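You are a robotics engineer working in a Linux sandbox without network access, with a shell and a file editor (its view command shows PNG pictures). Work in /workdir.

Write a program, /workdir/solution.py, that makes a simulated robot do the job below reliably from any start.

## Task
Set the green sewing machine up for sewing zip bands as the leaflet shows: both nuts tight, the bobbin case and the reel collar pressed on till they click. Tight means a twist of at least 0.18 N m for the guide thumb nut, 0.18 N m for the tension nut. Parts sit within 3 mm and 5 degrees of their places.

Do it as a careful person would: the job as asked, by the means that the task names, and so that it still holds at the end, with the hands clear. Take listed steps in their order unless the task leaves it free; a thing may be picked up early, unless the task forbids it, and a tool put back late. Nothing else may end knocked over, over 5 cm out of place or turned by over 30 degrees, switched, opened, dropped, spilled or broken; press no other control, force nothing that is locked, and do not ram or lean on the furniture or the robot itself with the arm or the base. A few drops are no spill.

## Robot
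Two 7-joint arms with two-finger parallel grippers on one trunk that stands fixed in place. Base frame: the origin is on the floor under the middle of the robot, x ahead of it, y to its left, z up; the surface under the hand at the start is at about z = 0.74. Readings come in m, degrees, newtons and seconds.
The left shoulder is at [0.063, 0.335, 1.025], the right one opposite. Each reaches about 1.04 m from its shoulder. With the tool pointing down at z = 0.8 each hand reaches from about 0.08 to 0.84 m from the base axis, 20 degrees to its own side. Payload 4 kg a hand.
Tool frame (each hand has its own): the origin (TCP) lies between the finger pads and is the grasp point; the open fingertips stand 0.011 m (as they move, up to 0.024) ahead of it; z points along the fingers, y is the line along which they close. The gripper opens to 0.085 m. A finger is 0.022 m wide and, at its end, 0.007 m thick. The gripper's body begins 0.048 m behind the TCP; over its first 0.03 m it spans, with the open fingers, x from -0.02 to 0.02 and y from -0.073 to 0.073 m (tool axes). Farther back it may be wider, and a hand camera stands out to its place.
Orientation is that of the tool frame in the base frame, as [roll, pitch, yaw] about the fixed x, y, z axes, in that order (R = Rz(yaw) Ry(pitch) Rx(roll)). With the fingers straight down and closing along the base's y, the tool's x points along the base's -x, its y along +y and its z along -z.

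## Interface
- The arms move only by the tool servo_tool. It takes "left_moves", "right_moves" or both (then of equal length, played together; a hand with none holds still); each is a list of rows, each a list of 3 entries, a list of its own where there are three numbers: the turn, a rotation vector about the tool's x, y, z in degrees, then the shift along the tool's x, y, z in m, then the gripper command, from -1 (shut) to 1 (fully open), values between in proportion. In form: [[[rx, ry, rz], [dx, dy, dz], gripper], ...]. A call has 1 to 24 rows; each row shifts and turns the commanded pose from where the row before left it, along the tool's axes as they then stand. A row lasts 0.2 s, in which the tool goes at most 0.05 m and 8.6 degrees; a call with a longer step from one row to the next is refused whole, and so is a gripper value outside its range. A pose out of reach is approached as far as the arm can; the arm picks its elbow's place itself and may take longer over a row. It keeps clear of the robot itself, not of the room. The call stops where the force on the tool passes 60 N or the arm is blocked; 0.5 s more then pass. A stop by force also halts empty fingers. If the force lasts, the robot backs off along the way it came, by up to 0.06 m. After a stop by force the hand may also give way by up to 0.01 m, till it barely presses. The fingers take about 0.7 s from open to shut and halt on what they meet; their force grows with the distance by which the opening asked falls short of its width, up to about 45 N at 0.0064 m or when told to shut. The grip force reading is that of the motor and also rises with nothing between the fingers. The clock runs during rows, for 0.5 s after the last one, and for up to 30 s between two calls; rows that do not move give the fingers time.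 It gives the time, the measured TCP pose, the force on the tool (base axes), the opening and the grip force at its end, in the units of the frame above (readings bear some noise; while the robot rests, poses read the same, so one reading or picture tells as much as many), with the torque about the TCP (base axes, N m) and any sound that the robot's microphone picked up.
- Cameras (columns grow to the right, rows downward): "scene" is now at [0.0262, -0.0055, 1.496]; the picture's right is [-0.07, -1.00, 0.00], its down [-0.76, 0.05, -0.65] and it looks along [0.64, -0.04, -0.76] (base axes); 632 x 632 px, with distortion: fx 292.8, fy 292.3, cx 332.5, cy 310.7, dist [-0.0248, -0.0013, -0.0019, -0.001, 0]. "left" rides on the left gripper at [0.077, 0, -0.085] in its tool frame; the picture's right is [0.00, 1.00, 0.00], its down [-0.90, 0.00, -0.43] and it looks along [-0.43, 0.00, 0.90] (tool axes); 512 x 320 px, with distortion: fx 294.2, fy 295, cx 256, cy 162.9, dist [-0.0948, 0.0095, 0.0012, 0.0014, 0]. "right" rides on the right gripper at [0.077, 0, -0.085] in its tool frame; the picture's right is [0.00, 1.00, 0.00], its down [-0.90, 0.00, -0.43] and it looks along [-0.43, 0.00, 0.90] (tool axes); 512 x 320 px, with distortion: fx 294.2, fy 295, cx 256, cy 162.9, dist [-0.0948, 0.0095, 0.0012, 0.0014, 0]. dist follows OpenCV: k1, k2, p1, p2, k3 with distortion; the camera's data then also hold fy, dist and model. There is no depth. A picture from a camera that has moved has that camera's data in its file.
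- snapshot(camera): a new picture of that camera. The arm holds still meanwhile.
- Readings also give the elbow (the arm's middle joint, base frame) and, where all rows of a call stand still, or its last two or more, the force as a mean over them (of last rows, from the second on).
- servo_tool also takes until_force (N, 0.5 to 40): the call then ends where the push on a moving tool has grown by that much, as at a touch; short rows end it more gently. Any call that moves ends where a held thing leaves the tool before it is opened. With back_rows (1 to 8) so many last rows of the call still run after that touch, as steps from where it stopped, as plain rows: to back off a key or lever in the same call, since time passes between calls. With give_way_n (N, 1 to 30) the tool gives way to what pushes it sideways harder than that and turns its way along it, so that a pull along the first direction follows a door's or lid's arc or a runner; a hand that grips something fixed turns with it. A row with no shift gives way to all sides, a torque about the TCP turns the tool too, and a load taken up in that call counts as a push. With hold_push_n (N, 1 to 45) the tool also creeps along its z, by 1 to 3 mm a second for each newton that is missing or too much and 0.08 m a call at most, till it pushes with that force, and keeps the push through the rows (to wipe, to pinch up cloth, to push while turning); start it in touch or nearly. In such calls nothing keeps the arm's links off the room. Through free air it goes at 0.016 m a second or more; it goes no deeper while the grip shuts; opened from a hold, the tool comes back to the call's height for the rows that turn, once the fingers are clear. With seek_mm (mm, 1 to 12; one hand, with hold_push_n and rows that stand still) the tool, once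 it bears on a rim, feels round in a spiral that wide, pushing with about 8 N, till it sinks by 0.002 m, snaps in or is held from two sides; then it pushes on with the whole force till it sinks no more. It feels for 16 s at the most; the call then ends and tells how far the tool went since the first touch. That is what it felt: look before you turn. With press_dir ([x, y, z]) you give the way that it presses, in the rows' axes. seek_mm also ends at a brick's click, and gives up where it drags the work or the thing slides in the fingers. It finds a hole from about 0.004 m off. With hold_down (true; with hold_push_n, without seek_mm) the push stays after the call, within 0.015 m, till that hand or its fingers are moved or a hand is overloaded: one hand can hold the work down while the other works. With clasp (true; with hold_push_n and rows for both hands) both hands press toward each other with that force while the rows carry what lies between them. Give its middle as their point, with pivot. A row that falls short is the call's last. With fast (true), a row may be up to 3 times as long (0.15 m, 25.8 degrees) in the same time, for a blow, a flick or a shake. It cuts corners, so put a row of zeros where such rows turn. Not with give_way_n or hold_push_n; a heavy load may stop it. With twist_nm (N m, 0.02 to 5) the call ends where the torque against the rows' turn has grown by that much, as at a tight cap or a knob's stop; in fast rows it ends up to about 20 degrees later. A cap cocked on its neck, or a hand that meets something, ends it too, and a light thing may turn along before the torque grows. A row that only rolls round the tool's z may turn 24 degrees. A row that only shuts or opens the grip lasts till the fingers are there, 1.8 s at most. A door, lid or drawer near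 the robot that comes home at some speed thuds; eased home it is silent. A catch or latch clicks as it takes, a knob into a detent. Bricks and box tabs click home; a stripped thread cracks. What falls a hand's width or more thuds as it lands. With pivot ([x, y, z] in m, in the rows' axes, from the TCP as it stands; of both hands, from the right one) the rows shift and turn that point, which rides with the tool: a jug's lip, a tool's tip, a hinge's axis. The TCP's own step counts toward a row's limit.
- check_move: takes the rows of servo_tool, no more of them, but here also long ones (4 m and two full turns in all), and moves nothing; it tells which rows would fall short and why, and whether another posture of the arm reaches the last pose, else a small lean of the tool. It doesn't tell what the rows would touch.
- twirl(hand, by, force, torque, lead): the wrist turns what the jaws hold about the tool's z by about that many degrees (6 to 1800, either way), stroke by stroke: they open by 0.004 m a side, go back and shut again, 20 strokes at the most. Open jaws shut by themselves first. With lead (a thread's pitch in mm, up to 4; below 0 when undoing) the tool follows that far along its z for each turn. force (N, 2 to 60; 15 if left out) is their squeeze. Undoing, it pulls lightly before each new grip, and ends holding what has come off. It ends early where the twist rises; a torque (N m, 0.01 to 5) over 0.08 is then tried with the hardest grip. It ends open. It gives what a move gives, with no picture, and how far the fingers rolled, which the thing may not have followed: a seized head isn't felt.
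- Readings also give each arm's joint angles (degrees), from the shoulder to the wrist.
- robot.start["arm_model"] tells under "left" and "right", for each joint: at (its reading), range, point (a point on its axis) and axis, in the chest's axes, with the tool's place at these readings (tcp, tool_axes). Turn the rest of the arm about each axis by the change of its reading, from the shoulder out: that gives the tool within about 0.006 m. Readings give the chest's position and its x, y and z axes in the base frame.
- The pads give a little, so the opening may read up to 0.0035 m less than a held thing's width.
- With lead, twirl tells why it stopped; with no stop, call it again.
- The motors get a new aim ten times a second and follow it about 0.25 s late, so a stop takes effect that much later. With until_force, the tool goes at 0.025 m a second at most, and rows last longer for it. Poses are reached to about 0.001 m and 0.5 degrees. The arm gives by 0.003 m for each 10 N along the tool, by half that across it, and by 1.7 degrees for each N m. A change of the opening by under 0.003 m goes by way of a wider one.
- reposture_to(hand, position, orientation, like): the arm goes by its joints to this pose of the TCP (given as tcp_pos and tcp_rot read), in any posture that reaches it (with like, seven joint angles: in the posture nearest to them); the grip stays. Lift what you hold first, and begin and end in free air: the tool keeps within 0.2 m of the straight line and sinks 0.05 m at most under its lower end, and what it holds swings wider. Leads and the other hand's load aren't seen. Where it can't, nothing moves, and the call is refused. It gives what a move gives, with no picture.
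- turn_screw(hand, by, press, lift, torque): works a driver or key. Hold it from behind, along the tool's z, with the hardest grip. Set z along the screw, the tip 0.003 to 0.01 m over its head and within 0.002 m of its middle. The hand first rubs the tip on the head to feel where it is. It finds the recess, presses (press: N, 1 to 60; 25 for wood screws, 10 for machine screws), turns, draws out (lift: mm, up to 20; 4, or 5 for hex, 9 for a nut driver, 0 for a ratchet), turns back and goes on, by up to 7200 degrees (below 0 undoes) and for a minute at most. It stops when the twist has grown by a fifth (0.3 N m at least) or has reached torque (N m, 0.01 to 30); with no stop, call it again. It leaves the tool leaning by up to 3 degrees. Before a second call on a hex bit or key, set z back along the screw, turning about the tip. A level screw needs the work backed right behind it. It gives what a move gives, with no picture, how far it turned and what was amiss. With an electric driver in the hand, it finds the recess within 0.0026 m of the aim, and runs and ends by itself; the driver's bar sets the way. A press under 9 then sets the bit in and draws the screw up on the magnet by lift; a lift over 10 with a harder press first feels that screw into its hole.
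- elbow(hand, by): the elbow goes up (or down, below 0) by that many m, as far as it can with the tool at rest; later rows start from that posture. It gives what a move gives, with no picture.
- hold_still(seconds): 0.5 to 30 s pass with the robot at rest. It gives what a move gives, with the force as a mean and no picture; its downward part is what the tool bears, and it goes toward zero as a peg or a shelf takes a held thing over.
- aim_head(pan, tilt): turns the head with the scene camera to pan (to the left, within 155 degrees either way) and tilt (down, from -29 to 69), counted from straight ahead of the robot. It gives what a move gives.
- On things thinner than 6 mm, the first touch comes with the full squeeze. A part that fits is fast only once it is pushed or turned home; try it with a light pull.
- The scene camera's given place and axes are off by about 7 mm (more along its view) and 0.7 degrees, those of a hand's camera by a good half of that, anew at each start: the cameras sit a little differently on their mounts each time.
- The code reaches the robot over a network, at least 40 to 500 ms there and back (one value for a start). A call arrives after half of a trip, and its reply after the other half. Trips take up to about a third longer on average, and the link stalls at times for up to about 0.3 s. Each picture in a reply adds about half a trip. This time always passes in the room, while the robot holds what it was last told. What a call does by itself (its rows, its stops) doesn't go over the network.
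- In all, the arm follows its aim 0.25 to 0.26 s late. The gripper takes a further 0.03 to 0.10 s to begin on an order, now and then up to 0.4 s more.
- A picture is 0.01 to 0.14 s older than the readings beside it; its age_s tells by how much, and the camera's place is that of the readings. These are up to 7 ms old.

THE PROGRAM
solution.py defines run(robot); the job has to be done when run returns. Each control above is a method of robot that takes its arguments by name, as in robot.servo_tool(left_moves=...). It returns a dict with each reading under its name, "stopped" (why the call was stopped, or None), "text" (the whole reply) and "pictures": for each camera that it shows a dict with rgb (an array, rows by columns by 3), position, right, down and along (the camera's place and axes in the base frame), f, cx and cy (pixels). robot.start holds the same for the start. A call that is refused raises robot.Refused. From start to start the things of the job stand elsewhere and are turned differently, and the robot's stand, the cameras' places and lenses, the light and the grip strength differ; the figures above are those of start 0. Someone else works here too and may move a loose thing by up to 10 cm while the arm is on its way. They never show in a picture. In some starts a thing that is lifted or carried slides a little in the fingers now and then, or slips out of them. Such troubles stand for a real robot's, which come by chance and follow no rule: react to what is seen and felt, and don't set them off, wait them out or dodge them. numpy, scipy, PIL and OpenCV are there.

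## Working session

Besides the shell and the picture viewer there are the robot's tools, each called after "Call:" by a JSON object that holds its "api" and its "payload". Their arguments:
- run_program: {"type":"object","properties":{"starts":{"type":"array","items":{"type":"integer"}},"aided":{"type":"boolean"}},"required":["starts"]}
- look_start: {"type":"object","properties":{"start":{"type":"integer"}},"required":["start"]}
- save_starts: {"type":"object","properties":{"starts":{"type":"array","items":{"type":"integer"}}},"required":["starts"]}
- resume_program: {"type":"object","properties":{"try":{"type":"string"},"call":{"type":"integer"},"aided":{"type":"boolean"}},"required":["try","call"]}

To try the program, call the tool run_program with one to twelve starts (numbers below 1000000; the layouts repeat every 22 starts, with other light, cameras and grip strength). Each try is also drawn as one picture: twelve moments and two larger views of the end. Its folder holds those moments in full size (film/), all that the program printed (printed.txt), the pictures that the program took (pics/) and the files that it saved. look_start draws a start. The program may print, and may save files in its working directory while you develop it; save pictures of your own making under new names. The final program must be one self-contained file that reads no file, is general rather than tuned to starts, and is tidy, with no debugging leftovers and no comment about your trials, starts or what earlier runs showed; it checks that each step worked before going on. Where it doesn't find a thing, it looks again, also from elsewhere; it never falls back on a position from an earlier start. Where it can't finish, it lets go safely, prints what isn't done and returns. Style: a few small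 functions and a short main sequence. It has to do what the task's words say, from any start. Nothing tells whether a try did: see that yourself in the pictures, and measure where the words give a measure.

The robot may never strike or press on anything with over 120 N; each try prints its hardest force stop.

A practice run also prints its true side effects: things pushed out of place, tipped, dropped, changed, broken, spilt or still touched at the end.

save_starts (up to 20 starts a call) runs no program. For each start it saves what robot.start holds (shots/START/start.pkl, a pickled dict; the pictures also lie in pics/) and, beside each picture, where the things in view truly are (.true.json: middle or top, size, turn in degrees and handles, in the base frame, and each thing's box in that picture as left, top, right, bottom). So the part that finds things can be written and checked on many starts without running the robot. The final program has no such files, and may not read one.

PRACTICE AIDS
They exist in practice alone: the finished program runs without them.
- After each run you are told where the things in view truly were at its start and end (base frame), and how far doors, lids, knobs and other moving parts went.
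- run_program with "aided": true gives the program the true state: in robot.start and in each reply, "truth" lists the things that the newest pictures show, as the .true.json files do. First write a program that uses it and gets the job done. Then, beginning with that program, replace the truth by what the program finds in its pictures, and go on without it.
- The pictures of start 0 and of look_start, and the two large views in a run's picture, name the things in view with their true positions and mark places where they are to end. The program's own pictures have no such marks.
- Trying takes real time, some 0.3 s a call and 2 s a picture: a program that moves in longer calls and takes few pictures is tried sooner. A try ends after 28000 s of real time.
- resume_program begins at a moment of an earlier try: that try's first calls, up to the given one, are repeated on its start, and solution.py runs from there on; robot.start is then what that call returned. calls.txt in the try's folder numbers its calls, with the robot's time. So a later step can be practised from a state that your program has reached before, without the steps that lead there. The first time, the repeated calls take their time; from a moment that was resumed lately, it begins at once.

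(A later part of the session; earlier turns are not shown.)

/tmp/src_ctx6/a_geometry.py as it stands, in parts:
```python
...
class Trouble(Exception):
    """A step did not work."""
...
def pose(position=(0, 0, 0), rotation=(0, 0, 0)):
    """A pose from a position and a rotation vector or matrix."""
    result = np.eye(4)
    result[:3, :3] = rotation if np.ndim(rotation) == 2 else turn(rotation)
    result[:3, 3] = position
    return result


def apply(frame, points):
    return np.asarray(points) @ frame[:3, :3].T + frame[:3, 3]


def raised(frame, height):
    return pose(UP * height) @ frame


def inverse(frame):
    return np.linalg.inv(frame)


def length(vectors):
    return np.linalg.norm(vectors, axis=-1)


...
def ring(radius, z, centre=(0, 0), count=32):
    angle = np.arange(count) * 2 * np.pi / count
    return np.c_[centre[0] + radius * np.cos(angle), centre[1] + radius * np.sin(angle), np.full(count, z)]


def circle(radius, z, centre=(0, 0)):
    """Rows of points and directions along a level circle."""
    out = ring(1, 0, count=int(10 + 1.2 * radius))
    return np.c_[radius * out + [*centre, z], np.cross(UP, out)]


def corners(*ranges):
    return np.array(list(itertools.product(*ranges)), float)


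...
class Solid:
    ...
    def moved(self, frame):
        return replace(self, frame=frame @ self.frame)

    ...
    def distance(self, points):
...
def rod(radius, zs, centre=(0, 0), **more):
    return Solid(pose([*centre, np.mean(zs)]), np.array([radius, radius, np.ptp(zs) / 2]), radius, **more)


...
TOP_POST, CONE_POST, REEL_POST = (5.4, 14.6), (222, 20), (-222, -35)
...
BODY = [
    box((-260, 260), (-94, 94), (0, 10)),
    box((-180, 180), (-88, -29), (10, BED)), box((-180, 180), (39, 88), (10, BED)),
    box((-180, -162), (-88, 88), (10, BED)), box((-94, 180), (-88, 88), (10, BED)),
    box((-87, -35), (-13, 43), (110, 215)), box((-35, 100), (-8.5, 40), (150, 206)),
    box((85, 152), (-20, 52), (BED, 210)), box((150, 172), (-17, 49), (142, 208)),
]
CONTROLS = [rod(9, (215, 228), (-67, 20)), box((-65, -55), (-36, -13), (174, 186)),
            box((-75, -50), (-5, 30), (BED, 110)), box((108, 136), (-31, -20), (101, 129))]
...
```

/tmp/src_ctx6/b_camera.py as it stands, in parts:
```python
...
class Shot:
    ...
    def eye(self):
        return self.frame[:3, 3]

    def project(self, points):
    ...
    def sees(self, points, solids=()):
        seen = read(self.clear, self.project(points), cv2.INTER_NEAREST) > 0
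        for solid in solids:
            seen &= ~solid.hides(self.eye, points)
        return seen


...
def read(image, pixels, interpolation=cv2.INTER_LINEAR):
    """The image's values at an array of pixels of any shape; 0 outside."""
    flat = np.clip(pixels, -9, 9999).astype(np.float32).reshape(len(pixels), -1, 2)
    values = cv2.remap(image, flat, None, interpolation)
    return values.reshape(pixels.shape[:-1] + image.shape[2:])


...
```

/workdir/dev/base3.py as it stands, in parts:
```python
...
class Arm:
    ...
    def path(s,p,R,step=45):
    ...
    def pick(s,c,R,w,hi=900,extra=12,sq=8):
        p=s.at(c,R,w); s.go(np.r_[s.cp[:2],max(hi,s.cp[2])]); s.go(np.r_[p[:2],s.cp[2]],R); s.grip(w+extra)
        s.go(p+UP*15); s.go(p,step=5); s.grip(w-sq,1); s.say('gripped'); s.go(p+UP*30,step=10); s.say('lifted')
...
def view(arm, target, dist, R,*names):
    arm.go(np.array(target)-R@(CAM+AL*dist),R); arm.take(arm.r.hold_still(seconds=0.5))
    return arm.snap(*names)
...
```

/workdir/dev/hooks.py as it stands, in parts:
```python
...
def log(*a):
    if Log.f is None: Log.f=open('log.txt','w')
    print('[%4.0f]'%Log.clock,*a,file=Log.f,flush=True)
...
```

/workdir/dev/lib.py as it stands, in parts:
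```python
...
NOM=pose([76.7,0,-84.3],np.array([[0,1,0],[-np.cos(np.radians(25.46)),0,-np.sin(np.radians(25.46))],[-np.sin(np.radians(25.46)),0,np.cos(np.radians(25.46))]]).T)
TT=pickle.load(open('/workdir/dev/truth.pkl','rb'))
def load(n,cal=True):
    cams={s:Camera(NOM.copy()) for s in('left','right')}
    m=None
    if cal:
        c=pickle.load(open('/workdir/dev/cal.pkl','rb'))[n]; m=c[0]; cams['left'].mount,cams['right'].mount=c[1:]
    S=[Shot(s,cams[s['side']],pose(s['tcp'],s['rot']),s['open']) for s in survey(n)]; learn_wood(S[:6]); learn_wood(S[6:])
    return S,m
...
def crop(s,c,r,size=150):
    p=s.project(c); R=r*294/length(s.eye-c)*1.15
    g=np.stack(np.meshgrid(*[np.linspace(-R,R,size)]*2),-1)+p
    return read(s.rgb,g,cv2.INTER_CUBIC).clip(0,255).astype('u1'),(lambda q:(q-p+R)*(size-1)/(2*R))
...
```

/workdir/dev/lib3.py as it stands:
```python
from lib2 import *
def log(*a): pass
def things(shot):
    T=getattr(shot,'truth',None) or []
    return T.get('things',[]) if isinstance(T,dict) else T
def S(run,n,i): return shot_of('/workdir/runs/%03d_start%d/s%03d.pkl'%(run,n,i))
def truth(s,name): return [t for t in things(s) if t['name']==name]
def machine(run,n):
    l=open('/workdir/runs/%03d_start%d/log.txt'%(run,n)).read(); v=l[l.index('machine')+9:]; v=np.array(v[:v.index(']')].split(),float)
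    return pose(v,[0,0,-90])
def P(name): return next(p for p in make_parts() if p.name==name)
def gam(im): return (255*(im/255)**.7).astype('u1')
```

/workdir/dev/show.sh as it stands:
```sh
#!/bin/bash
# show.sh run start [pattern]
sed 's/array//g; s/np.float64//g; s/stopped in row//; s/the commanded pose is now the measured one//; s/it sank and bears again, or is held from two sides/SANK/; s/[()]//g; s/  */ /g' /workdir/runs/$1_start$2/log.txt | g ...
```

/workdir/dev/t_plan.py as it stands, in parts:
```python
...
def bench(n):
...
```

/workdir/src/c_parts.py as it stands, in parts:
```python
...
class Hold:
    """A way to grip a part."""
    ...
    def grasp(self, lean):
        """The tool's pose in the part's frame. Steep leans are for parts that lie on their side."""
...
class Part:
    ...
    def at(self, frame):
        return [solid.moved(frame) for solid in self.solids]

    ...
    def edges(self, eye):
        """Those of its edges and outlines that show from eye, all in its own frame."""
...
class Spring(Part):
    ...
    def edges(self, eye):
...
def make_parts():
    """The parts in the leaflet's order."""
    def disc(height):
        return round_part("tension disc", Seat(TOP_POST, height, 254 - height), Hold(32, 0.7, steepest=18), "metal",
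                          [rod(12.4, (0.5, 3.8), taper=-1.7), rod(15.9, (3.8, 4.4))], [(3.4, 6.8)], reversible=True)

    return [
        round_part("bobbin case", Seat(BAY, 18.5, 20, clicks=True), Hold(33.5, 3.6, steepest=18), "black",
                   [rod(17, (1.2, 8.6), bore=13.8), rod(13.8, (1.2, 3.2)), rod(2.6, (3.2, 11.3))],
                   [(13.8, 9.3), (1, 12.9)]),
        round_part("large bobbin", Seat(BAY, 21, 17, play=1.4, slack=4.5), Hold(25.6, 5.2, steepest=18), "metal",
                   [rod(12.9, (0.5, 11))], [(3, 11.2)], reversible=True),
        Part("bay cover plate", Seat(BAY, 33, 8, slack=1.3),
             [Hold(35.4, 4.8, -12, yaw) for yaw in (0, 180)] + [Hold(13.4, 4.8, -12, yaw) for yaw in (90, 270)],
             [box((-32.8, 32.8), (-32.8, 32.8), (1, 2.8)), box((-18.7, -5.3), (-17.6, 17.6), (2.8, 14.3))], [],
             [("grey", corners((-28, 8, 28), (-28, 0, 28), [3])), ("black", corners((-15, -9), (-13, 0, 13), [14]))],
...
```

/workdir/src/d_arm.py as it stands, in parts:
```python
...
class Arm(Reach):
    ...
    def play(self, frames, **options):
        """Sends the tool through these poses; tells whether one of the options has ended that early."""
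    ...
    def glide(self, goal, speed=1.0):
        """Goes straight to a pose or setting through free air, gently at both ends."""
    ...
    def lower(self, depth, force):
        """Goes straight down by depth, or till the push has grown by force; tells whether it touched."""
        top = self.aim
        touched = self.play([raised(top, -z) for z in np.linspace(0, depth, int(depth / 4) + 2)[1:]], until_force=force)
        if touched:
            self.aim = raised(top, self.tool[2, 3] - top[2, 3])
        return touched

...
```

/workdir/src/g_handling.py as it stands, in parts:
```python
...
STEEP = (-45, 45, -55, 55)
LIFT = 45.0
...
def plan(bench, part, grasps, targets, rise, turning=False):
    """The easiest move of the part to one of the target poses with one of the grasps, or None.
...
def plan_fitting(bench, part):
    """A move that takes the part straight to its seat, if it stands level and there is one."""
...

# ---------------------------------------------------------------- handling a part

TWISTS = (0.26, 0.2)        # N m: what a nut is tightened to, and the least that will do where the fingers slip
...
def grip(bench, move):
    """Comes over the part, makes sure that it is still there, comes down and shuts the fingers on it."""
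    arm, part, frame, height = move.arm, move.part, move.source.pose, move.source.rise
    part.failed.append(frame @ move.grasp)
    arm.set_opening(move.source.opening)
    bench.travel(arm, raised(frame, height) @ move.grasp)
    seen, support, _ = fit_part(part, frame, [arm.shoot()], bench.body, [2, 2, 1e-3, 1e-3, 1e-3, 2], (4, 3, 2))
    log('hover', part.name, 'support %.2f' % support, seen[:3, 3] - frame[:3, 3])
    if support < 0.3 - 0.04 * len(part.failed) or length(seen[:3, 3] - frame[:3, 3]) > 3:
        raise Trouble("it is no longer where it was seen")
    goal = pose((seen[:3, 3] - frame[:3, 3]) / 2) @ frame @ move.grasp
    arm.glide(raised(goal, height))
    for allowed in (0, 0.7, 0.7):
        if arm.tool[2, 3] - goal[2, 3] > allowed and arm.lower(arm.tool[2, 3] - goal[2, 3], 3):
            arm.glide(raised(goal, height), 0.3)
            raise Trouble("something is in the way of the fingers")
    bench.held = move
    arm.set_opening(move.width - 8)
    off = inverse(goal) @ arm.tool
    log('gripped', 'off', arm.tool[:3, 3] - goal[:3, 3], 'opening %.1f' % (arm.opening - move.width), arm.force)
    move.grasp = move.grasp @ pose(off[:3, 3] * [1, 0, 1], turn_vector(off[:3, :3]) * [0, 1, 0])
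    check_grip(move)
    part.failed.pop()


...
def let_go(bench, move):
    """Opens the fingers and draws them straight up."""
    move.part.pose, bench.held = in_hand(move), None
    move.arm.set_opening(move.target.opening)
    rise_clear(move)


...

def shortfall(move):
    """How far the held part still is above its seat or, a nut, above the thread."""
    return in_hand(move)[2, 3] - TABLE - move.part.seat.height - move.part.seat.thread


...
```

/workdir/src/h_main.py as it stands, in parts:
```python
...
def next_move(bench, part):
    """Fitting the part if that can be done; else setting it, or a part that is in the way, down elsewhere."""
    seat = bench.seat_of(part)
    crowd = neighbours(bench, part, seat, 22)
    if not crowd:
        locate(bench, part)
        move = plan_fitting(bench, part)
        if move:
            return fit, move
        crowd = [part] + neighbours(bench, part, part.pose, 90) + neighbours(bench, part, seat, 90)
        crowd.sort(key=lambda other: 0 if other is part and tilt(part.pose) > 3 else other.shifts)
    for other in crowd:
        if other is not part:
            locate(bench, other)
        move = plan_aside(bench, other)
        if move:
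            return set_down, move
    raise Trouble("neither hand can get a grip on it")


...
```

```bash
cd /workdir && sed -i 's/REACH row 1 \\\[/REACH row 1 \\[/' dev/show.sh && sed -i "s#| cut -c1-170#| grep -v 'REACH row 1 ' | cut -c1-170#" dev/show.sh && dev/show.sh 037 2 . | awk -F'[][]' '$2>370 && $2<560' | cut -c1-150; cat > dev/view.py <<'EOF'
# view.py run start name shot... : crops with truth centre
from lib3 import *
run,n=int(sys.argv[1]),int(sys.argv[2]); name=sys.argv[3]; ims=[]; R=float(os.environ.get('R',70))
for i in map(int,sys.argv[4:]):
    s=S(run,n,i); T=truth(s,name)
    if T: c=np.multiply(T[0]['centre'],1e3); print(i,s.side,c,T[0]['tilt'],T[0]['yaw']); im=crop(s,c,R,400)[0]
    else: im=cv2.resize(s.rgb.astype('u1'),(640,400)); print(i,'no truth')
    ims.append(gam(im))
cv2.imwrite('/workdir/v/a.png',np.hstack(ims)[...,::-1])
EOF
```

```text
[ 375] seated bay cover plate support 0.76 [ 0. -0.3 0.3] tilt 0.4 true [ 0.1, -0.3, -0.1], 0, -0.0
[ 388] inspect zip guide [ 623. -210. 750.] -> [ 622.4, -210.5, 750. ], 0, 'sure 0.52', 'shots', 38, 'true', [-0.1, 0.6, 0.1], 1, 0.1
[ 388] MOVE set_down zip guide right w 37.2 lean -12 tilt 0 [652, -195, 781, 119, -6, 11] 16 2.0 0.0 -> [367, 1, 771, 270, 0, -12] 10 0.0 0.0
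[ 405] hover zip guide support 0.63 [-0.4 0.5 0. ]
[ 410] TROUBLE zip guide something is in the way of the fingers
[ 426] inspect zip guide [ 622. -210. 750.] -> [ 622.4, -210.2, 750. ], 0, 'sure 0.61', 'shots', 41, 'true', [-0.1, 0.4, 0.1], 1, 0.2
[ 426] MOVE set_down zip guide right w 43.6 lean -45 tilt 0 [626, -208, 775, 29, 39, 22] 16 3.3 0.0 -> [402, -4, 765, 300, 22, -39] 10 0.0 0.0
[ 448] hover zip guide support 0.60 [0.4 0.9 0. ]
[ 455] gripped off [ 0.1 -0.6 0.1] opening 0.4 [ 0.1 -0.4 0.3]
[ 457] TROUBLE zip guide it slipped out of the fingers
[ 457] opening 36.1 force [0.3 0.7 1.1]
[ 514] inspect zip guide [ 625. -210. 750.] -> [ 622.6, -210.3, 750. ], 0, 'sure 0.59', 'shots', 48, 'true', [-0.3, 0.5, 0.1], 1, 0.2
[ 514] MOVE set_down zip guide right w 43.6 lean -45 tilt 0 [626, -208, 775, 29, 39, 22] 16 3.2 0.0 -> [402, -4, 765, 300, 22, -39] 10 0.0 0.0
[ 536] hover zip guide support 0.61 [0.6 0.7 0. ]
[ 543] gripped off [ 0.1 -0.1 0.2] opening 0.1 [-0.4 0.7 0.5]
[ 544] TROUBLE zip guide the right arm was stopped: 4 right hand: the force on the tool passed its limit at 60 N the readings are from after the stop;
```

```bash
cd /workdir && R=90 python dev/view.py 37 2 'zip guide' 38 39 40 && dev/show.sh 037 2 'machine'
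```

```text
38 right [ 622. -210.  757.] 1 -151.0
39 right [ 622. -210.  757.] 1 -151.0
40 right [ 622. -210.  757.] 1 -151.0
[ 107] machine [636.9 20.3 740. ] misfit 0.16
```

View /workdir/v/a.png

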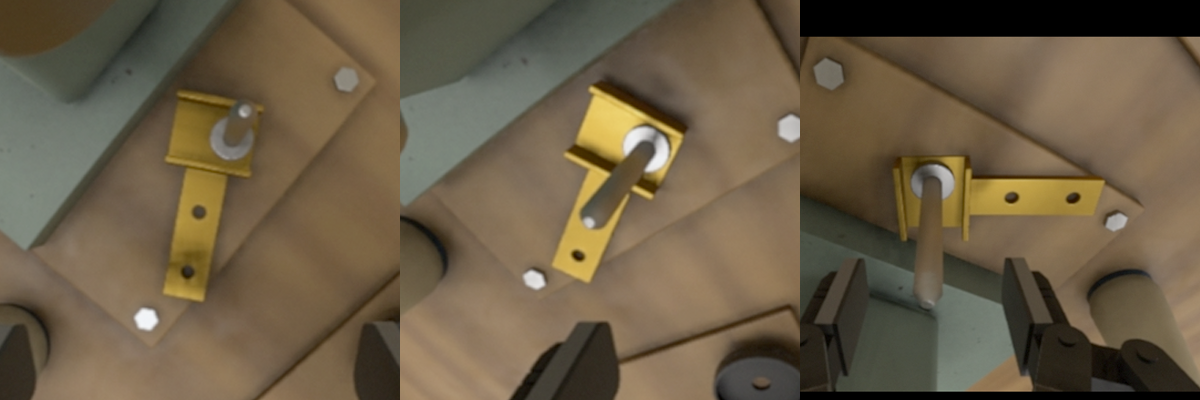

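```bash
cd /workdir && python - <<'EOF'
def sub(f,a,b,n=1):
    s=open('src/'+f).read(); assert s.count(a)>=1,(f,a); assert n!=1 or s.count(a)==1,(f,a,s.count(a)); open('src/'+f,'w').write(s.replace(a,b))
sub('c_parts.py','Hold(33.5, 3.6, steepest=18)','Hold(33.5, 4.5, steepest=18)')
sub('g_handling.py','''        if arm.tool[2, 3] - goal[2, 3] > allowed and arm.lower(arm.tool[2, 3] - goal[2, 3], 3):
            arm.glide(raised(goal, height), 0.3)
            raise Trouble("something is in the way of the fingers")
''','''        excess = arm.tool[2, 3] - goal[2, 3]
        if excess > allowed and arm.lower(excess, 3):
            log('in the way at', arm.tool[2, 3] - goal[2, 3], arm.force, arm.torque * 10)
            arm.glide(raised(goal, height), 0.3)
            raise Trouble("something is in the way of the fingers")
        if excess < -allowed:
            arm.play([raised(arm.aim, -excess)] * 2)
''')
sub('g_handling.py','''# ---------------------------------------------------------------- handling a part
''','''def plan_unhooking(bench, part):
    """If the part is hooked under the shoulder of the cone's post, a move that slides it out the shortest way."""
    def gap(frame):
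        return min(solid.distance(apply(bench.machine, [*CONE_POST, 11.5])) for solid in part.at(frame))

    if gap(part.pose) > 2:
        return None
    slid = (pose(way * far) @ part.pose for far in range(10, 100, 2) for way in ring(1, 0, count=72))
    target = next(frame for frame in slid if gap(frame) > 16)
    grasps = [(hold.width, hold.grasp(lean)) for hold in part.holds for lean in STEEP]
    return plan(bench, part, grasps, target[None], LIFT)


# ---------------------------------------------------------------- handling a part
''')
sub('g_handling.py','''def shortfall(move):''','''def unhook(bench, move):
    arm, way = move.arm, move.target.pose[:3, 3] - move.source.pose[:3, 3]
    start = arm.aim
    for share in np.linspace(0, 1, 14)[1:]:
        arm.play([pose(way * share) @ start] * 2)
        log('slid', arm.tool[:3, 3] - start[:3, 3], arm.force, arm.opening)
    let_go(bench, move)


def shortfall(move):''')
sub('h_main.py','''        move = plan_fitting(bench, part)
''','''        move = plan_unhooking(bench, part)
        if move:
            return unhook, move
        move = plan_fitting(bench, part)
''')
EOF
cat > dev/only.py <<'EOF'
_install0=install
def install(bench,part):
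    if part.name in ONLY: _install0(bench,part)
EOF
echo "ONLY=['zip guide']" > /tmp/o.py; python dev/build.py dev/hooks.py dev/only.py /tmp/o.py
for n in 14 9; do echo == $n; dev/show.sh 037 $n 'guide |lowered|sought|gripped' | sed -n '/MOVE fit zip/,/seated zip/p' | cut -c1-150; done
```

```text
== 14
[ 543] MOVE fit zip guide right w 37.2 lean -32 tilt 0 [783, -54, 772, 35, 26, 18] 16 9.8 0.0 -> [520, 137, 807, 360, 32, 0] 10 0.5 0.0
[ 563] hover zip guide support 0.62 [-0. 0.4 0. ]
[ 570] gripped off [0.3 0.4 0.5] opening -1.1 [ 0.2 -0.2 0.7]
[ 598] in hand zip guide shot 47 support 0.56 [ 0.2 -0.3 1.9] tilt 0.4 true [ 0.1, -0.4, 2.6], 1, -0.2
[ 601] lowered short 21.7 [-0.3 -0.6 -0.2] 
[ 605] sought short 10.2 [ 0.3 -0.6] 3 right hand: SANK; 
[ 606] lowered short 10.0 [-0.1 0.9 1.3] 
[ 625] sought short 6.8 [-1.4 0.3] None 
[ 626] lowered short 6.9 [3.3 1.2 1.3] 
[ 634] sought short 6.6 [-1. 0.8] 3 right hand: SANK; 
[ 635] lowered short 6.6 [ 0.9 -0.4 0. ] 
[ 653] sought short 5.0 [-0.7 1.1] None 
[ 653] TROUBLE zip guide it does not go onto its seat
[ 688] inspect zip guide [380. -0. 745.] -> [379.6, 0.4, 740. ], 0, 'sure 0.70', 'shots', 48, 'true', [0.2, 0.4, 0.1], 0, -0.5
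[ 688] MOVE fit zip guide right w 37.2 lean -25 tilt 0 [359, -26, 772, 135, -18, 18] 16 0.0 0.0 -> [523, 137, 808, 360, 25, 0] 10 0.5 0.0
[ 698] hover zip guide support 0.69 [-0. 0.2 0. ]
[ 706] gripped off [ 0.3 -0.3 -0.2] opening -1.3 [0. 0. 0.3]
[ 716] TROUBLE zip guide it slipped out of the fingers
[ 755] inspect zip guide [457. 69. 740.] -> [431.6, 81.3, 740. ], 0, 'sure 0.60', 'shots', 53, 'true', [-0.4, -0.1, 0.1], 0, -0.0
[ 755] MOVE fit zip guide right w 37.2 lean -32 tilt 0 [455, 106, 772, 305, 18, -26] 16 2.9 0.0 -> [520, 137, 807, 360, 32, 0] 10 0.5 0.0
[ 776] hover zip guide support 0.56 [ 0.1 -0.6 0. ]
[ 784] gripped off [ 0.2 -0.3 0.2] opening -1.3 [0.1 0. 0.2]
[ 794] in hand zip guide shot 56 support 0.63 [-0.4 -0.4 -0.6] tilt 1.5 true [-1. , -1. , -0.6], 0, -0.1
[ 798] lowered short 0.1 [0.1 0.8 1. ] 
[ 802] seated zip guide support 0.57 [-0.1 0. 0.5] tilt 0.9 true [-0.9, -0.5, 0.5], 0, -0.0
== 9
[ 403] MOVE fit zip guide right w 37.2 lean -25 tilt 0 [796, -61, 772, 49, 16, 19] 16 0.0 0.0 -> [523, 87, 808, 360, 25, 0] 10 0.9 0.0
[ 428] hover zip guide support 0.59 [0.5 1.2 0. ]
[ 435] gripped off [-0.6 -0.2 0.1] opening -1.4 [-0.1 0.2 0. ]
[ 466] in hand zip guide shot 45 support 0.60 [-0.5 -0.3 -0.4] tilt 1.6 true [ 0.3, -0.7, 0.2], 0, 0.1
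[ 468] lowered short 19.6 [-0.5 -0.1 0.4] 
[ 473] sought short 11.1 [-0.2 -4.9] 3 right hand: SANK; 
[ 475] lowered short 11.0 [-0.1 -0.3 0.9] 
[ 493] sought short 7.0 [-1.8 0.7] None 
[ 494] lowered short 7.1 [ 1.6 -2.9 0.7] 
[ 513] sought short 5.2 [-3.5 0.4] None 
[ 514] lowered short 5.1 [ 1.5 1.7 -0.4] 
[ 533] sought short 3.8 [-3.9 0.1] None 
[ 533] TROUBLE zip guide it does not go onto its seat
[ 564] inspect zip guide [381. -0. 744.] -> [379.3, -3.9, 740. ], 0, 'sure 0.59', 'shots', 46, 'true', [-0. , 0.8, 0.1], 0, -0.3
[ 564] MOVE fit zip guide right w 37.2 lean -25 tilt 0 [410, -16, 772, 241, -12, -22] 16 0.0 0.0 -> [523, 87, 808, 360, 25, 0] 10 0.9 0.0
[ 575] hover zip guide support 0.65 [-0.4 0. 0. ]
[ 582] gripped off [-0.3 -0.5 0.3] opening -1.3 [ 0.1 -0.1 0. ]
[ 597] in hand zip guide shot 49 support 0.59 [ 0. -0.3 -0.6] tilt 1.3 true [ 0.7, -0.6, -0.8], 0, 0.1
[ 600] lowered short 0.3 [-0.2 -0.3 1. ] 
[ 605] seated zip guide support 0.55 [-0.1 0.2 0.8] tilt 0.8 true [0.2, 0.3, 0.5], 0, -0.0
```

Call:
{"api": "run_program", "payload": {"starts": [2,24], "aided": true}}

```text
start 2: the program ran to its end; ended at 1595 s after 711 calls; force stops 2, the hardest at 60 N; side effects: none; picture: runs/038_start2/film.png
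truly, at the start (base frame, m): large bobbin middle [0.577, 0.415, 0.761], turned -90.0 degrees; bay cover plate middle [0.468, 0.425, 0.747], turned 3.0 degrees; zip guide middle [0.622, -0.21, 0.757], turned -151.0 degrees; tension disc middle [0.488, -0.329, 0.759], turned -98.0 degrees; tension disc middle [0.479, -0.397, 0.759], turned -98.0 degrees; tension spring middle [0.59, 0.482, 0.749], turned 46.0 degrees; cone dish middle [0.626, -0.353, 0.761], turned -98.0 degrees; small thread cone middle [0.488, -0.177, 0.791], turned -130.0 degrees; zip reel middle [0.71, 0.524, 0.755], turned -20.0 degrees; bobbin case middle [0.516, 0.027, 0.746], turned 30.0 degrees; tension nut middle [0.498, 0.327, 0.748], turned 108.0 degrees
truly, at the end (base frame, m): large bobbin middle [0.577, 0.415, 0.761], turned -90.0 degrees; bay cover plate middle [0.468, 0.425, 0.747], turned 3.0 degrees; zip guide middle [0.622, -0.21, 0.757], turned -151.0 degrees; tension disc middle [0.488, -0.329, 0.759], turned -98.0 degrees; tension disc middle [0.479, -0.397, 0.759], turned -98.0 degrees; tension spring middle [0.59, 0.482, 0.749], turned 46.0 degrees; cone dish middle [0.626, -0.353, 0.761], turned -98.0 degrees; small thread cone middle [0.488, -0.177, 0.791], turned -130.0 degrees; zip reel middle [0.71, 0.524, 0.755], turned -20.0 degrees; bobbin case middle [0.516, 0.027, 0.746], turned 30.0 degrees; guide thumb nut middle [0.791, -0.001, 0.748], turned 44.0 degrees; tension nut middle [0.498, 0.327, 0.748], turned 108.0 degrees; reel collar middle [0.794, 0.089, 0.746], turned -169.0 degrees; scrap tray middle [0.617, 0.67, 0.752], turned -90.0 degrees; parts block middle [0.553, -0.373, 0.748], turned -98.0 degrees; folded yellow t-shirt middle [0.489, -0.875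, 0.771], turned -89.0 degrees
Stopped: the zip guide could not be fitted: the right arm was stopped: stopped in row 4 (right hand): the force on the tool passed its limit at 60 N (the readings are from after the stop); the commanded pose is now the measured one. Not done: bobbin case, large bobbin, bay cover plate, zip guide, guide thumb nut, tension disc, tension disc, tension spring, tension nut, cone dish, small thread cone, zip reel, reel collar

start 24: the program ran to its end; ended at 1187 s after 508 calls; force stops 0; side effects: none; picture: runs/038_start24/film.png
truly, at the start (base frame, m): large bobbin middle [0.577, 0.415, 0.761], turned -90.0 degrees; bay cover plate middle [0.468, 0.425, 0.747], turned 3.0 degrees; zip guide middle [0.622, -0.21, 0.757], turned -151.0 degrees; tension disc middle [0.488, -0.329, 0.759], turned -98.0 degrees; tension disc middle [0.479, -0.397, 0.759], turned -98.0 degrees; tension spring middle [0.59, 0.482, 0.749], turned 46.0 degrees; cone dish middle [0.626, -0.353, 0.761], turned -98.0 degrees; small thread cone middle [0.488, -0.177, 0.791], turned -130.0 degrees; zip reel middle [0.71, 0.524, 0.755], turned -20.0 degrees; bobbin case middle [0.516, 0.027, 0.746], turned 30.0 degrees; tension nut middle [0.498, 0.327, 0.748], turned 108.0 degrees; parts block middle [0.553, -0.373, 0.748], turned -98.0 degrees
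truly, at the end (base frame, m): large bobbin middle [0.577, 0.415, 0.761], turned -90.0 degrees; bay cover plate middle [0.468, 0.425, 0.747], turned 3.0 degrees; zip guide middle [0.622, -0.21, 0.757], turned -151.0 degrees; tension disc middle [0.488, -0.329, 0.759], turned -98.0 degrees; tension disc middle [0.479, -0.397, 0.759], turned -98.0 degrees; tension spring middle [0.59, 0.482, 0.749], turned 46.0 degrees; cone dish middle [0.626, -0.353, 0.761], turned -98.0 degrees; small thread cone middle [0.459, -0.107, 0.791], turned -135.0 degrees; zip reel middle [0.71, 0.524, 0.755], turned -20.0 degrees; bobbin case middle [0.516, 0.027, 0.746], turned 30.0 degrees; guide thumb nut middle [0.791, -0.001, 0.748], turned 44.0 degrees; tension nut middle [0.498, 0.327, 0.748], turned 108.0 degrees; reel collar middle [0.794, 0.089, 0.746], turned -169.0 degrees; scrap tray middle [0.617, 0.67, 0.752], turned -90.0 degrees; parts block middle [0.553, -0.373, 0.748], turned -98.0 degrees; folded yellow t-shirt middle [0.489, -0.875, 0.771], turned -89.0 degrees
Stopped: the zip guide could not be fitted: it slipped out of the fingers. Not done: bobbin case, large bobbin, bay cover plate, zip guide, guide thumb nut, tension disc, tension disc, tension spring, tension nut, cone dish, small thread cone, zip reel, reel collar
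```

```bash
cd /workdir; for n in 2 24; do dev/show.sh 038 $n . | head -28 | cut -c1-150; done
```

```text
[ 107] machine [637.1 20.2 740. ] misfit 0.16
[ 148] inspect zip guide [ 623. -210. 750.] -> [ 622.7, -210.3, 750. ], 0, 'sure 0.56', 'shots', 20, 'true', [-0.5, 0.4, 0.1], 1, 0.3
[ 148] MOVE set_down zip guide right w 37.2 lean -12 tilt 0 [652, -195, 781, 119, -6, 11] 16 2.2 0.0 -> [347, 1, 771, 270, 0, -12] 10 0.0 0.0
[ 166] hover zip guide support 0.62 [-0.7 0.1 0. ]
[ 169] in the way at 45.42308452756674 [-0.1 -2.5 -1.8] [ 2.5 -0.2 -0.2]
[ 171] TROUBLE zip guide something is in the way of the fingers
[ 187] inspect zip guide [ 623. -210. 750.] -> [ 622.3, -210.2, 750. ], 0, 'sure 0.61', 'shots', 23, 'true', [0. , 0.4, 0.1], 1, 0.1
[ 187] MOVE set_down zip guide right w 43.6 lean -45 tilt 0 [626, -208, 775, 29, 39, 22] 16 3.3 0.0 -> [382, -4, 765, 300, 22, -39] 10 0.0 0.0
[ 208] hover zip guide support 0.59 [1.1 0.7 0. ]
[ 215] gripped off [-0.4 -0.4 -0.6] opening 0.3 [0.1 0.1 0.1]
[ 217] TROUBLE zip guide it slipped out of the fingers
[ 217] opening 33.5 force [-0.1 0.3 0.3]
[ 275] inspect zip guide [ 624. -208. 750.] -> [ 622.3, -210.2, 750. ], 0, 'sure 0.62', 'shots', 30, 'true', [-0. , 0.3, 0.1], 1, 0.3
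[ 275] MOVE set_down zip guide right w 43.6 lean -45 tilt 0 [626, -208, 775, 29, 39, 22] 16 3.3 0.0 -> [382, -4, 765, 300, 22, -39] 10 0.0 0.0
[ 297] hover zip guide support 0.59 [0.8 0.9 0. ]
[ 305] gripped off [ 0.1 -0.3 -0.5] opening 0.2 [-0.5 -0.1 0.3]
[ 306] TROUBLE zip guide it slipped out of the fingers
[ 306] opening 35.6 force [ 0.2 -0.2 -0.4]
[ 362] inspect zip guide [ 623. -210. 750.] -> [ 622.2, -210.1, 750. ], 0, 'sure 0.61', 'shots', 37, 'true', [0.1, 0.2, 0.1], 1, 0.2
[ 362] MOVE set_down zip guide right w 43.6 lean -45 tilt 0 [626, -208, 775, 29, 39, 22] 16 3.4 0.0 -> [382, -4, 765, 300, 22, -39] 10 0.0 0.0
[ 386] hover zip guide support 0.63 [0.6 0.6 0. ]
[ 393] gripped off [ 0.4 -0.3 0.4] opening 0.0 [-0. 0.2 0.4]
[ 395] TROUBLE zip guide the right arm was stopped: 5 right hand: the force on the tool passed its limit at 60 N the readings are from after the stop;
[ 451] inspect zip guide [ 620. -210. 750.] -> [ 622.4, -210.3, 750. ], 0, 'sure 0.62', 'shots', 44, 'true', [-0.2, 0.5, 0.1], 1, 0.3
[ 451] MOVE set_down zip guide right w 43.6 lean -45 tilt 0 [626, -208, 775, 29, 39, 22] 16 3.2 0.0 -> [382, -4, 765, 300, 22, -39] 10 0.0 0.0
[ 473] hover zip guide support 0.60 [0.4 0.9 0. ]
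[ 480] gripped off [-0.4 -0.6 -0.1] opening 0.4 [-0.1 -0. 0.3]
[ 482] TROUBLE zip guide it slipped out of the fingers
[ 103] machine [637. 20.3 740. ] misfit 0.16
[ 142] inspect zip guide [ 623. -210. 750.] -> [ 622.2, -210.1, 750. ], 0, 'sure 0.55', 'shots', 20, 'true', [0. , 0.3, 0.1], 1, -0.1
[ 142] MOVE set_down zip guide right w 37.2 lean -12 tilt 0 [651, -195, 781, 119, -6, 10] 16 2.4 0.0 -> [347, 1, 771, 270, 0, -12] 10 0.0 0.0
[ 160] hover zip guide support 0.68 [0.4 0. 0. ]
[ 163] in the way at 58.32308487227033 [-0.2 -0.7 0.1] [ 0.2 0. -0.1]
[ 164] TROUBLE zip guide something is in the way of the fingers
[ 182] inspect zip guide [ 622. -210. 750.] -> [ 622.5, -210.2, 750. ], 0, 'sure 0.63', 'shots', 23, 'true', [-0.2, 0.3, 0.1], 1, 0.2
[ 182] MOVE set_down zip guide right w 43.6 lean -45 tilt 0 [626, -208, 775, 29, 39, 22] 16 3.3 0.0 -> [382, -4, 765, 300, 22, -39] 10 0.0 0.0
[ 206] hover zip guide support 0.65 [ 0.4 -0. -0. ]
[ 213] gripped off [-0.2 0.3 -0.1] opening 0.4 [ 0.2 -0.4 0.4]
[ 214] TROUBLE zip guide it slipped out of the fingers
[ 214] opening 33.8 force [ 0.2 -0.2 1.1]
[ 237] inspect zip guide [ 622. -208. 750.] -> [ 622.5, -209.9, 750. ], 0, 'sure 0.65', 'shots', 26, 'true', [-0.2, 0.1, 0.1], 1, 0.2
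[ 237] MOVE set_down zip guide right w 43.6 lean -45 tilt 0 [626, -208, 775, 29, 39, 22] 16 3.5 0.0 -> [382, -4, 765, 300, 22, -39] 10 0.0 0.0
[ 260] hover zip guide support 0.62 [ 0.2 -0.1 -0. ]
[ 266] gripped off [-0.3 -0.4 0. ] opening 0.5 [-0.5 0. 0.2]
[ 267] TROUBLE zip guide it slipped out of the fingers
[ 267] opening 35.1 force [ 0.3 -0.3 0.5]
[ 291] inspect zip guide [ 623. -209. 750.] -> [ 622.3, -209.9, 750. ], 0, 'sure 0.64', 'shots', 29, 'true', [-0.1, 0.1, 0.1], 1, 0.1
[ 291] MOVE set_down zip guide right w 43.6 lean -45 tilt 0 [626, -208, 775, 29, 39, 22] 16 3.5 0.0 -> [382, -4, 765, 300, 22, -39] 10 0.0 0.0
[ 314] hover zip guide support 0.62 [ 0.9 -0. -0. ]
[ 321] gripped off [-0.7 -0.2 0.1] opening 0.3 [ 0. -1. 0.3]
[ 322] TROUBLE zip guide it slipped out of the fingers
[ 322] opening 35.2 force [-0.1 0.9 0.7]
[ 376] inspect zip guide [ 623. -209. 750.] -> [ 622.4, -209.8, 750. ], 0, 'sure 0.65', 'shots', 36, 'true', [-0.2, -0. , 0.1], 1, 0.2
[ 376] MOVE set_down zip guide right w 43.6 lean -45 tilt 0 [626, -208, 775, 29, 39, 22] 16 3.6 0.0 -> [382, -4, 765, 300, 22, -39] 10 0.0 0.0
[ 398] hover zip guide support 0.60 [ 0.2 -0.5 -0. ]
[ 405] gripped off [ 0.2 -0.1 -0.2] opening 0.3 [-0.1 0.1 0.2]
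```

```bash
cd /workdir && cat > /tmp/t8.py <<'EOF'
import sys; sys.path.insert(0,'/workdir/dev')
from lib3 import *
m=machine(38,2); c=apply(m,[170,16,175]); ims=[]
for i in range(20,30):
    s=S(38,2,i)
    if s.sees(c[None])[0]: print(i,apply(inverse(m),s.eye).round())
for i in range(10,20):
    s=S(38,2,i); s.camera=S(38,2,20).camera
    if s.sees(c[None])[0] and apply(inverse(m),s.eye)[0]>200:
        im,to=crop(s,c,60,400); im=gam(im)
        for q in to(s.project(apply(m,BODY[-1].edges()[:,:3]))): cv2.circle(im,tuple(q.round().astype(int).tolist()),1,(255,0,0),-1)
        ims.append(im); print(i,apply(inverse(m),s.eye).round())
cv2.imwrite('/workdir/v/a.png',np.hstack(ims[:4])[...,::-1])
EOF
python /tmp/t8.py
```

```text
23 [231. -16. 257.]
26 [229. -15. 257.]
17 [247. -79. 402.]
```

View /workdir/v/a.png

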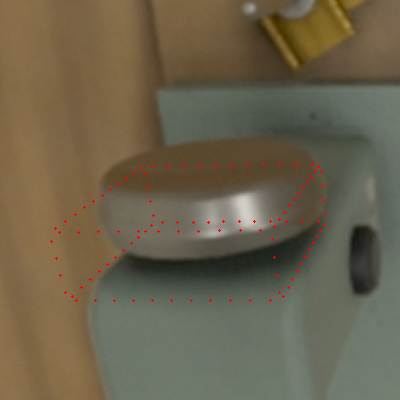

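```bash
cd /workdir && cat > /tmp/t9.py <<'EOF'
import sys; sys.path.insert(0,'/workdir/dev')
from lib3 import *
V=[]
for run,n in [(38,2),(37,14),(37,5),(37,9),(37,8),(37,13),(37,1),(37,17)]:
    m=machine(run,n); N=len(glob.glob('/workdir/runs/%03d_start%d/s*.pkl'%(run,n)))
    for i in range(20,N):
        d=pickle.load(open('/workdir/runs/%03d_start%d/s%03d.pkl'%(run,n,i),'rb'))
        if d['side']!='right': continue
        s=S(run,n,i); s.tool=inverse(m)@s.tool
        if s.sees(np.array([[175,16,175.],[175,-15,175],[175,50,175],[175,16,205]])).all() and length(s.eye-[175,16,175])<330: V.append(s)
E=np.array([(s.eye-[170,16,175])/length(s.eye-[170,16,175]) for s in V]); pick=[0]
while len(pick)<min(8,len(V)): pick.append(np.min([length(E-E[k]) for k in pick],0).argmax())
pickle.dump([V[k] for k in pick],open('/tmp/wheel.pkl','wb')); print(len(V),[V[k].eye.round().tolist() for k in pick])
EOF
python /tmp/t9.py; cat > /tmp/t10.py <<'EOF'
import sys; sys.path.insert(0,'/workdir/dev')
from lib3 import *
V=pickle.load(open('/tmp/wheel.pkl','rb')); u0,u1,v,z,R=map(float,sys.argv[1:]); ims=[]
w=rod(R,(u0,u1)).moved(pose([0,v,z],[0,90,0]))
for s in V:
    im,to=crop(s,np.array([165,16,175.]),65,400); im=gam(im)
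    for q in to(s.project(w.edges()[:,:3])): cv2.circle(im,tuple(q.round().astype(int).tolist()),1,(255,0,0),-1)
    for q in to(s.project(BODY[7].edges()[:,:3])): cv2.circle(im,tuple(q.round().astype(int).tolist()),1,(0,0,255),-1)
    ims.append(im)
while len(ims)%4: ims.append(ims[0]*0)
cv2.imwrite('/workdir/v/a.png',np.vstack([np.hstack(ims[i:i+4]) for i in range(0,len(ims),4)])[...,::-1])
EOF
python /tmp/t10.py 155 180 15 175 36
```

```text
12 [[150.0, -37.0, 410.0], [-26.0, -69.0, 363.0], [212.0, 25.0, 299.0], [250.0, -77.0, 400.0], [196.0, 30.0, 310.0], [-15.0, -68.0, 367.0], [212.0, 23.0, 300.0], [197.0, 30.0, 311.0]]
```

View /workdir/v/a.png

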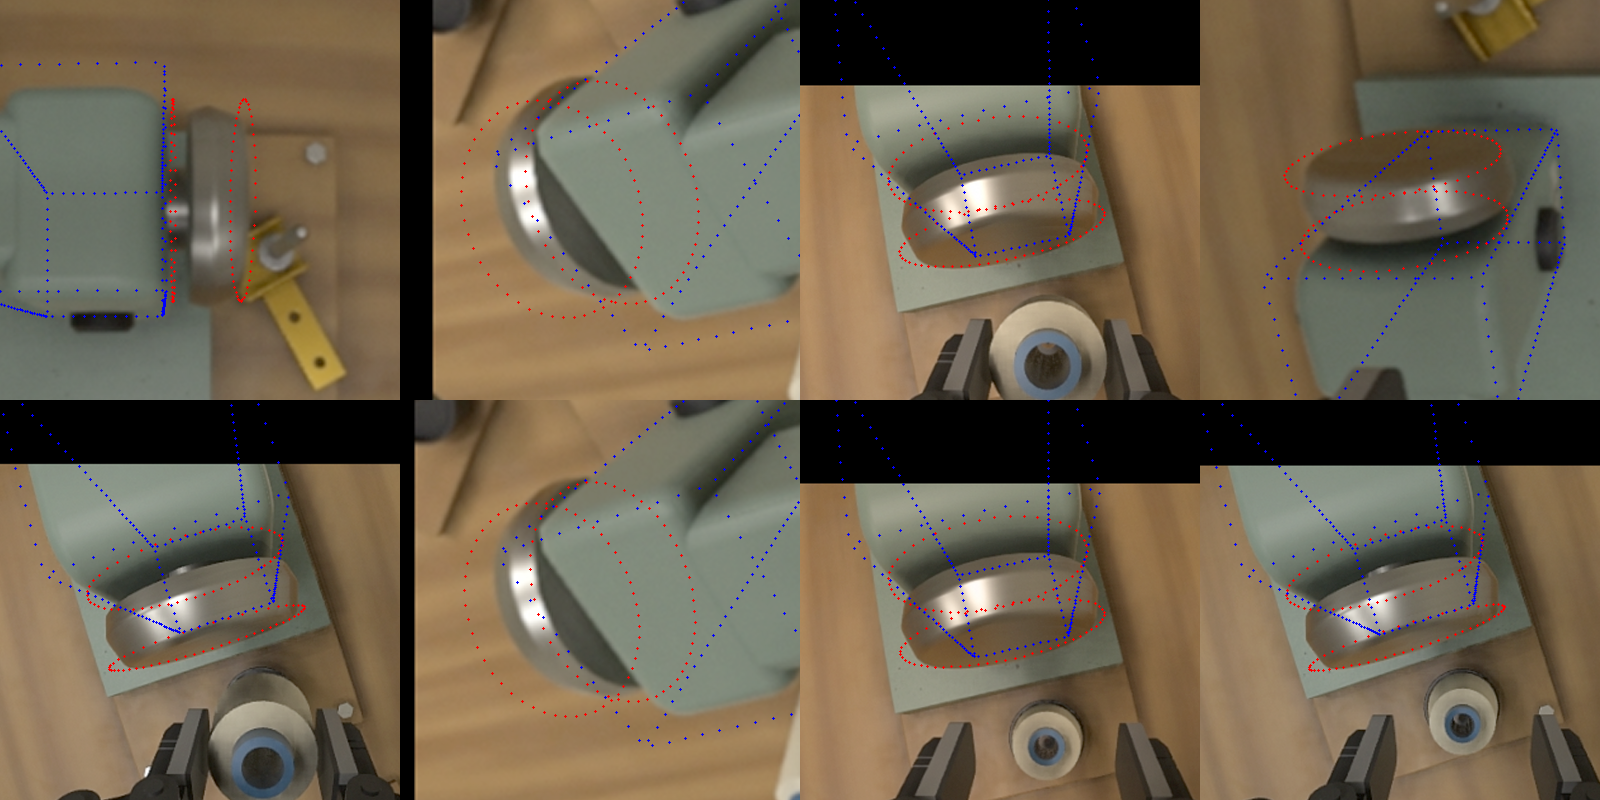

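```bash
cd /workdir && python /tmp/t10.py 162 182 15 160 36
```

```text
(no output)
```

View /workdir/v/a.png

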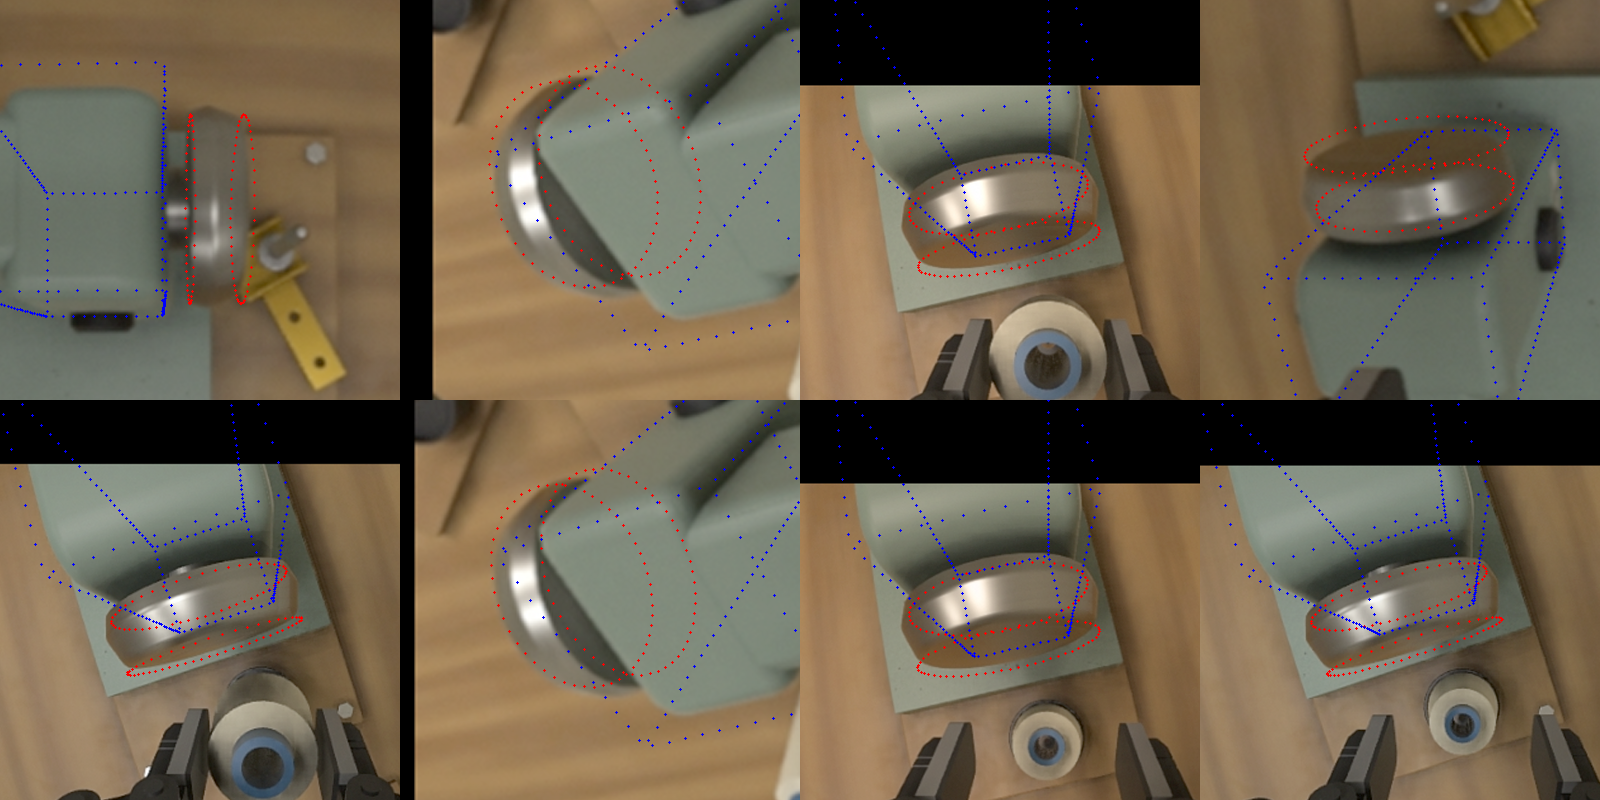

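```bash
cd /workdir && sed -i 's/box((150, 172), (-17, 49), (142, 208))/box((150, 183), (-23, 53), (126, 204))/' src/a_geometry.py && cat > /tmp/t11.py <<'EOF'
import sys; sys.path.insert(0,'/workdir/dev')
from lib3 import *
V=[]; c=np.array([-10,15,150.])
for run,n in [(37,14),(37,5),(37,9),(37,13),(37,17)]:
    m=machine(run,n); N=len(glob.glob('/workdir/runs/%03d_start%d/s*.pkl'%(run,n))); cams={}
    for i in range(N-1,-1,-1):
        s=S(run,n,i); s.camera=cams.setdefault(s.side,s.camera); s.tool=inverse(m)@s.tool
        if s.sees(corners((-90,-30),(-15,45),(110,215))).all() and length(s.eye-c)<420: V.append(s)
c=np.array([-50,15,150.])
E=np.array([(s.eye-c)/length(s.eye-c) for s in V]); pick=[0]
while len(pick)<6: pick.append(np.min([length(E-E[k]) for k in pick],0).argmax())
ims=[]
for k in pick:
    s=V[k]; print(s.eye.round()); im,to=crop(s,c,110,500); im=gam(im)
    for sol,col in [(b,(255,0,0)) for b in BODY[5:]]+[(b,(0,0,255)) for b in CONTROLS]:
        for q in to(s.project(sol.edges()[:,:3])): cv2.circle(im,tuple(q.round().astype(int).tolist()),1,col,-1)
    ims.append(im)
cv2.imwrite('/workdir/v/a.png',np.vstack([np.hstack(ims[i:i+3]) for i in (0,3)])[...,::-1])
EOF
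python /tmp/t11.py
```

```text
[-43.  36. 388.]
[-259.  -28.  410.]
[150. -28. 406.]
[-15. -69. 366.]
[-141.  -26.  418.]
[ 53.  11. 417.]
```

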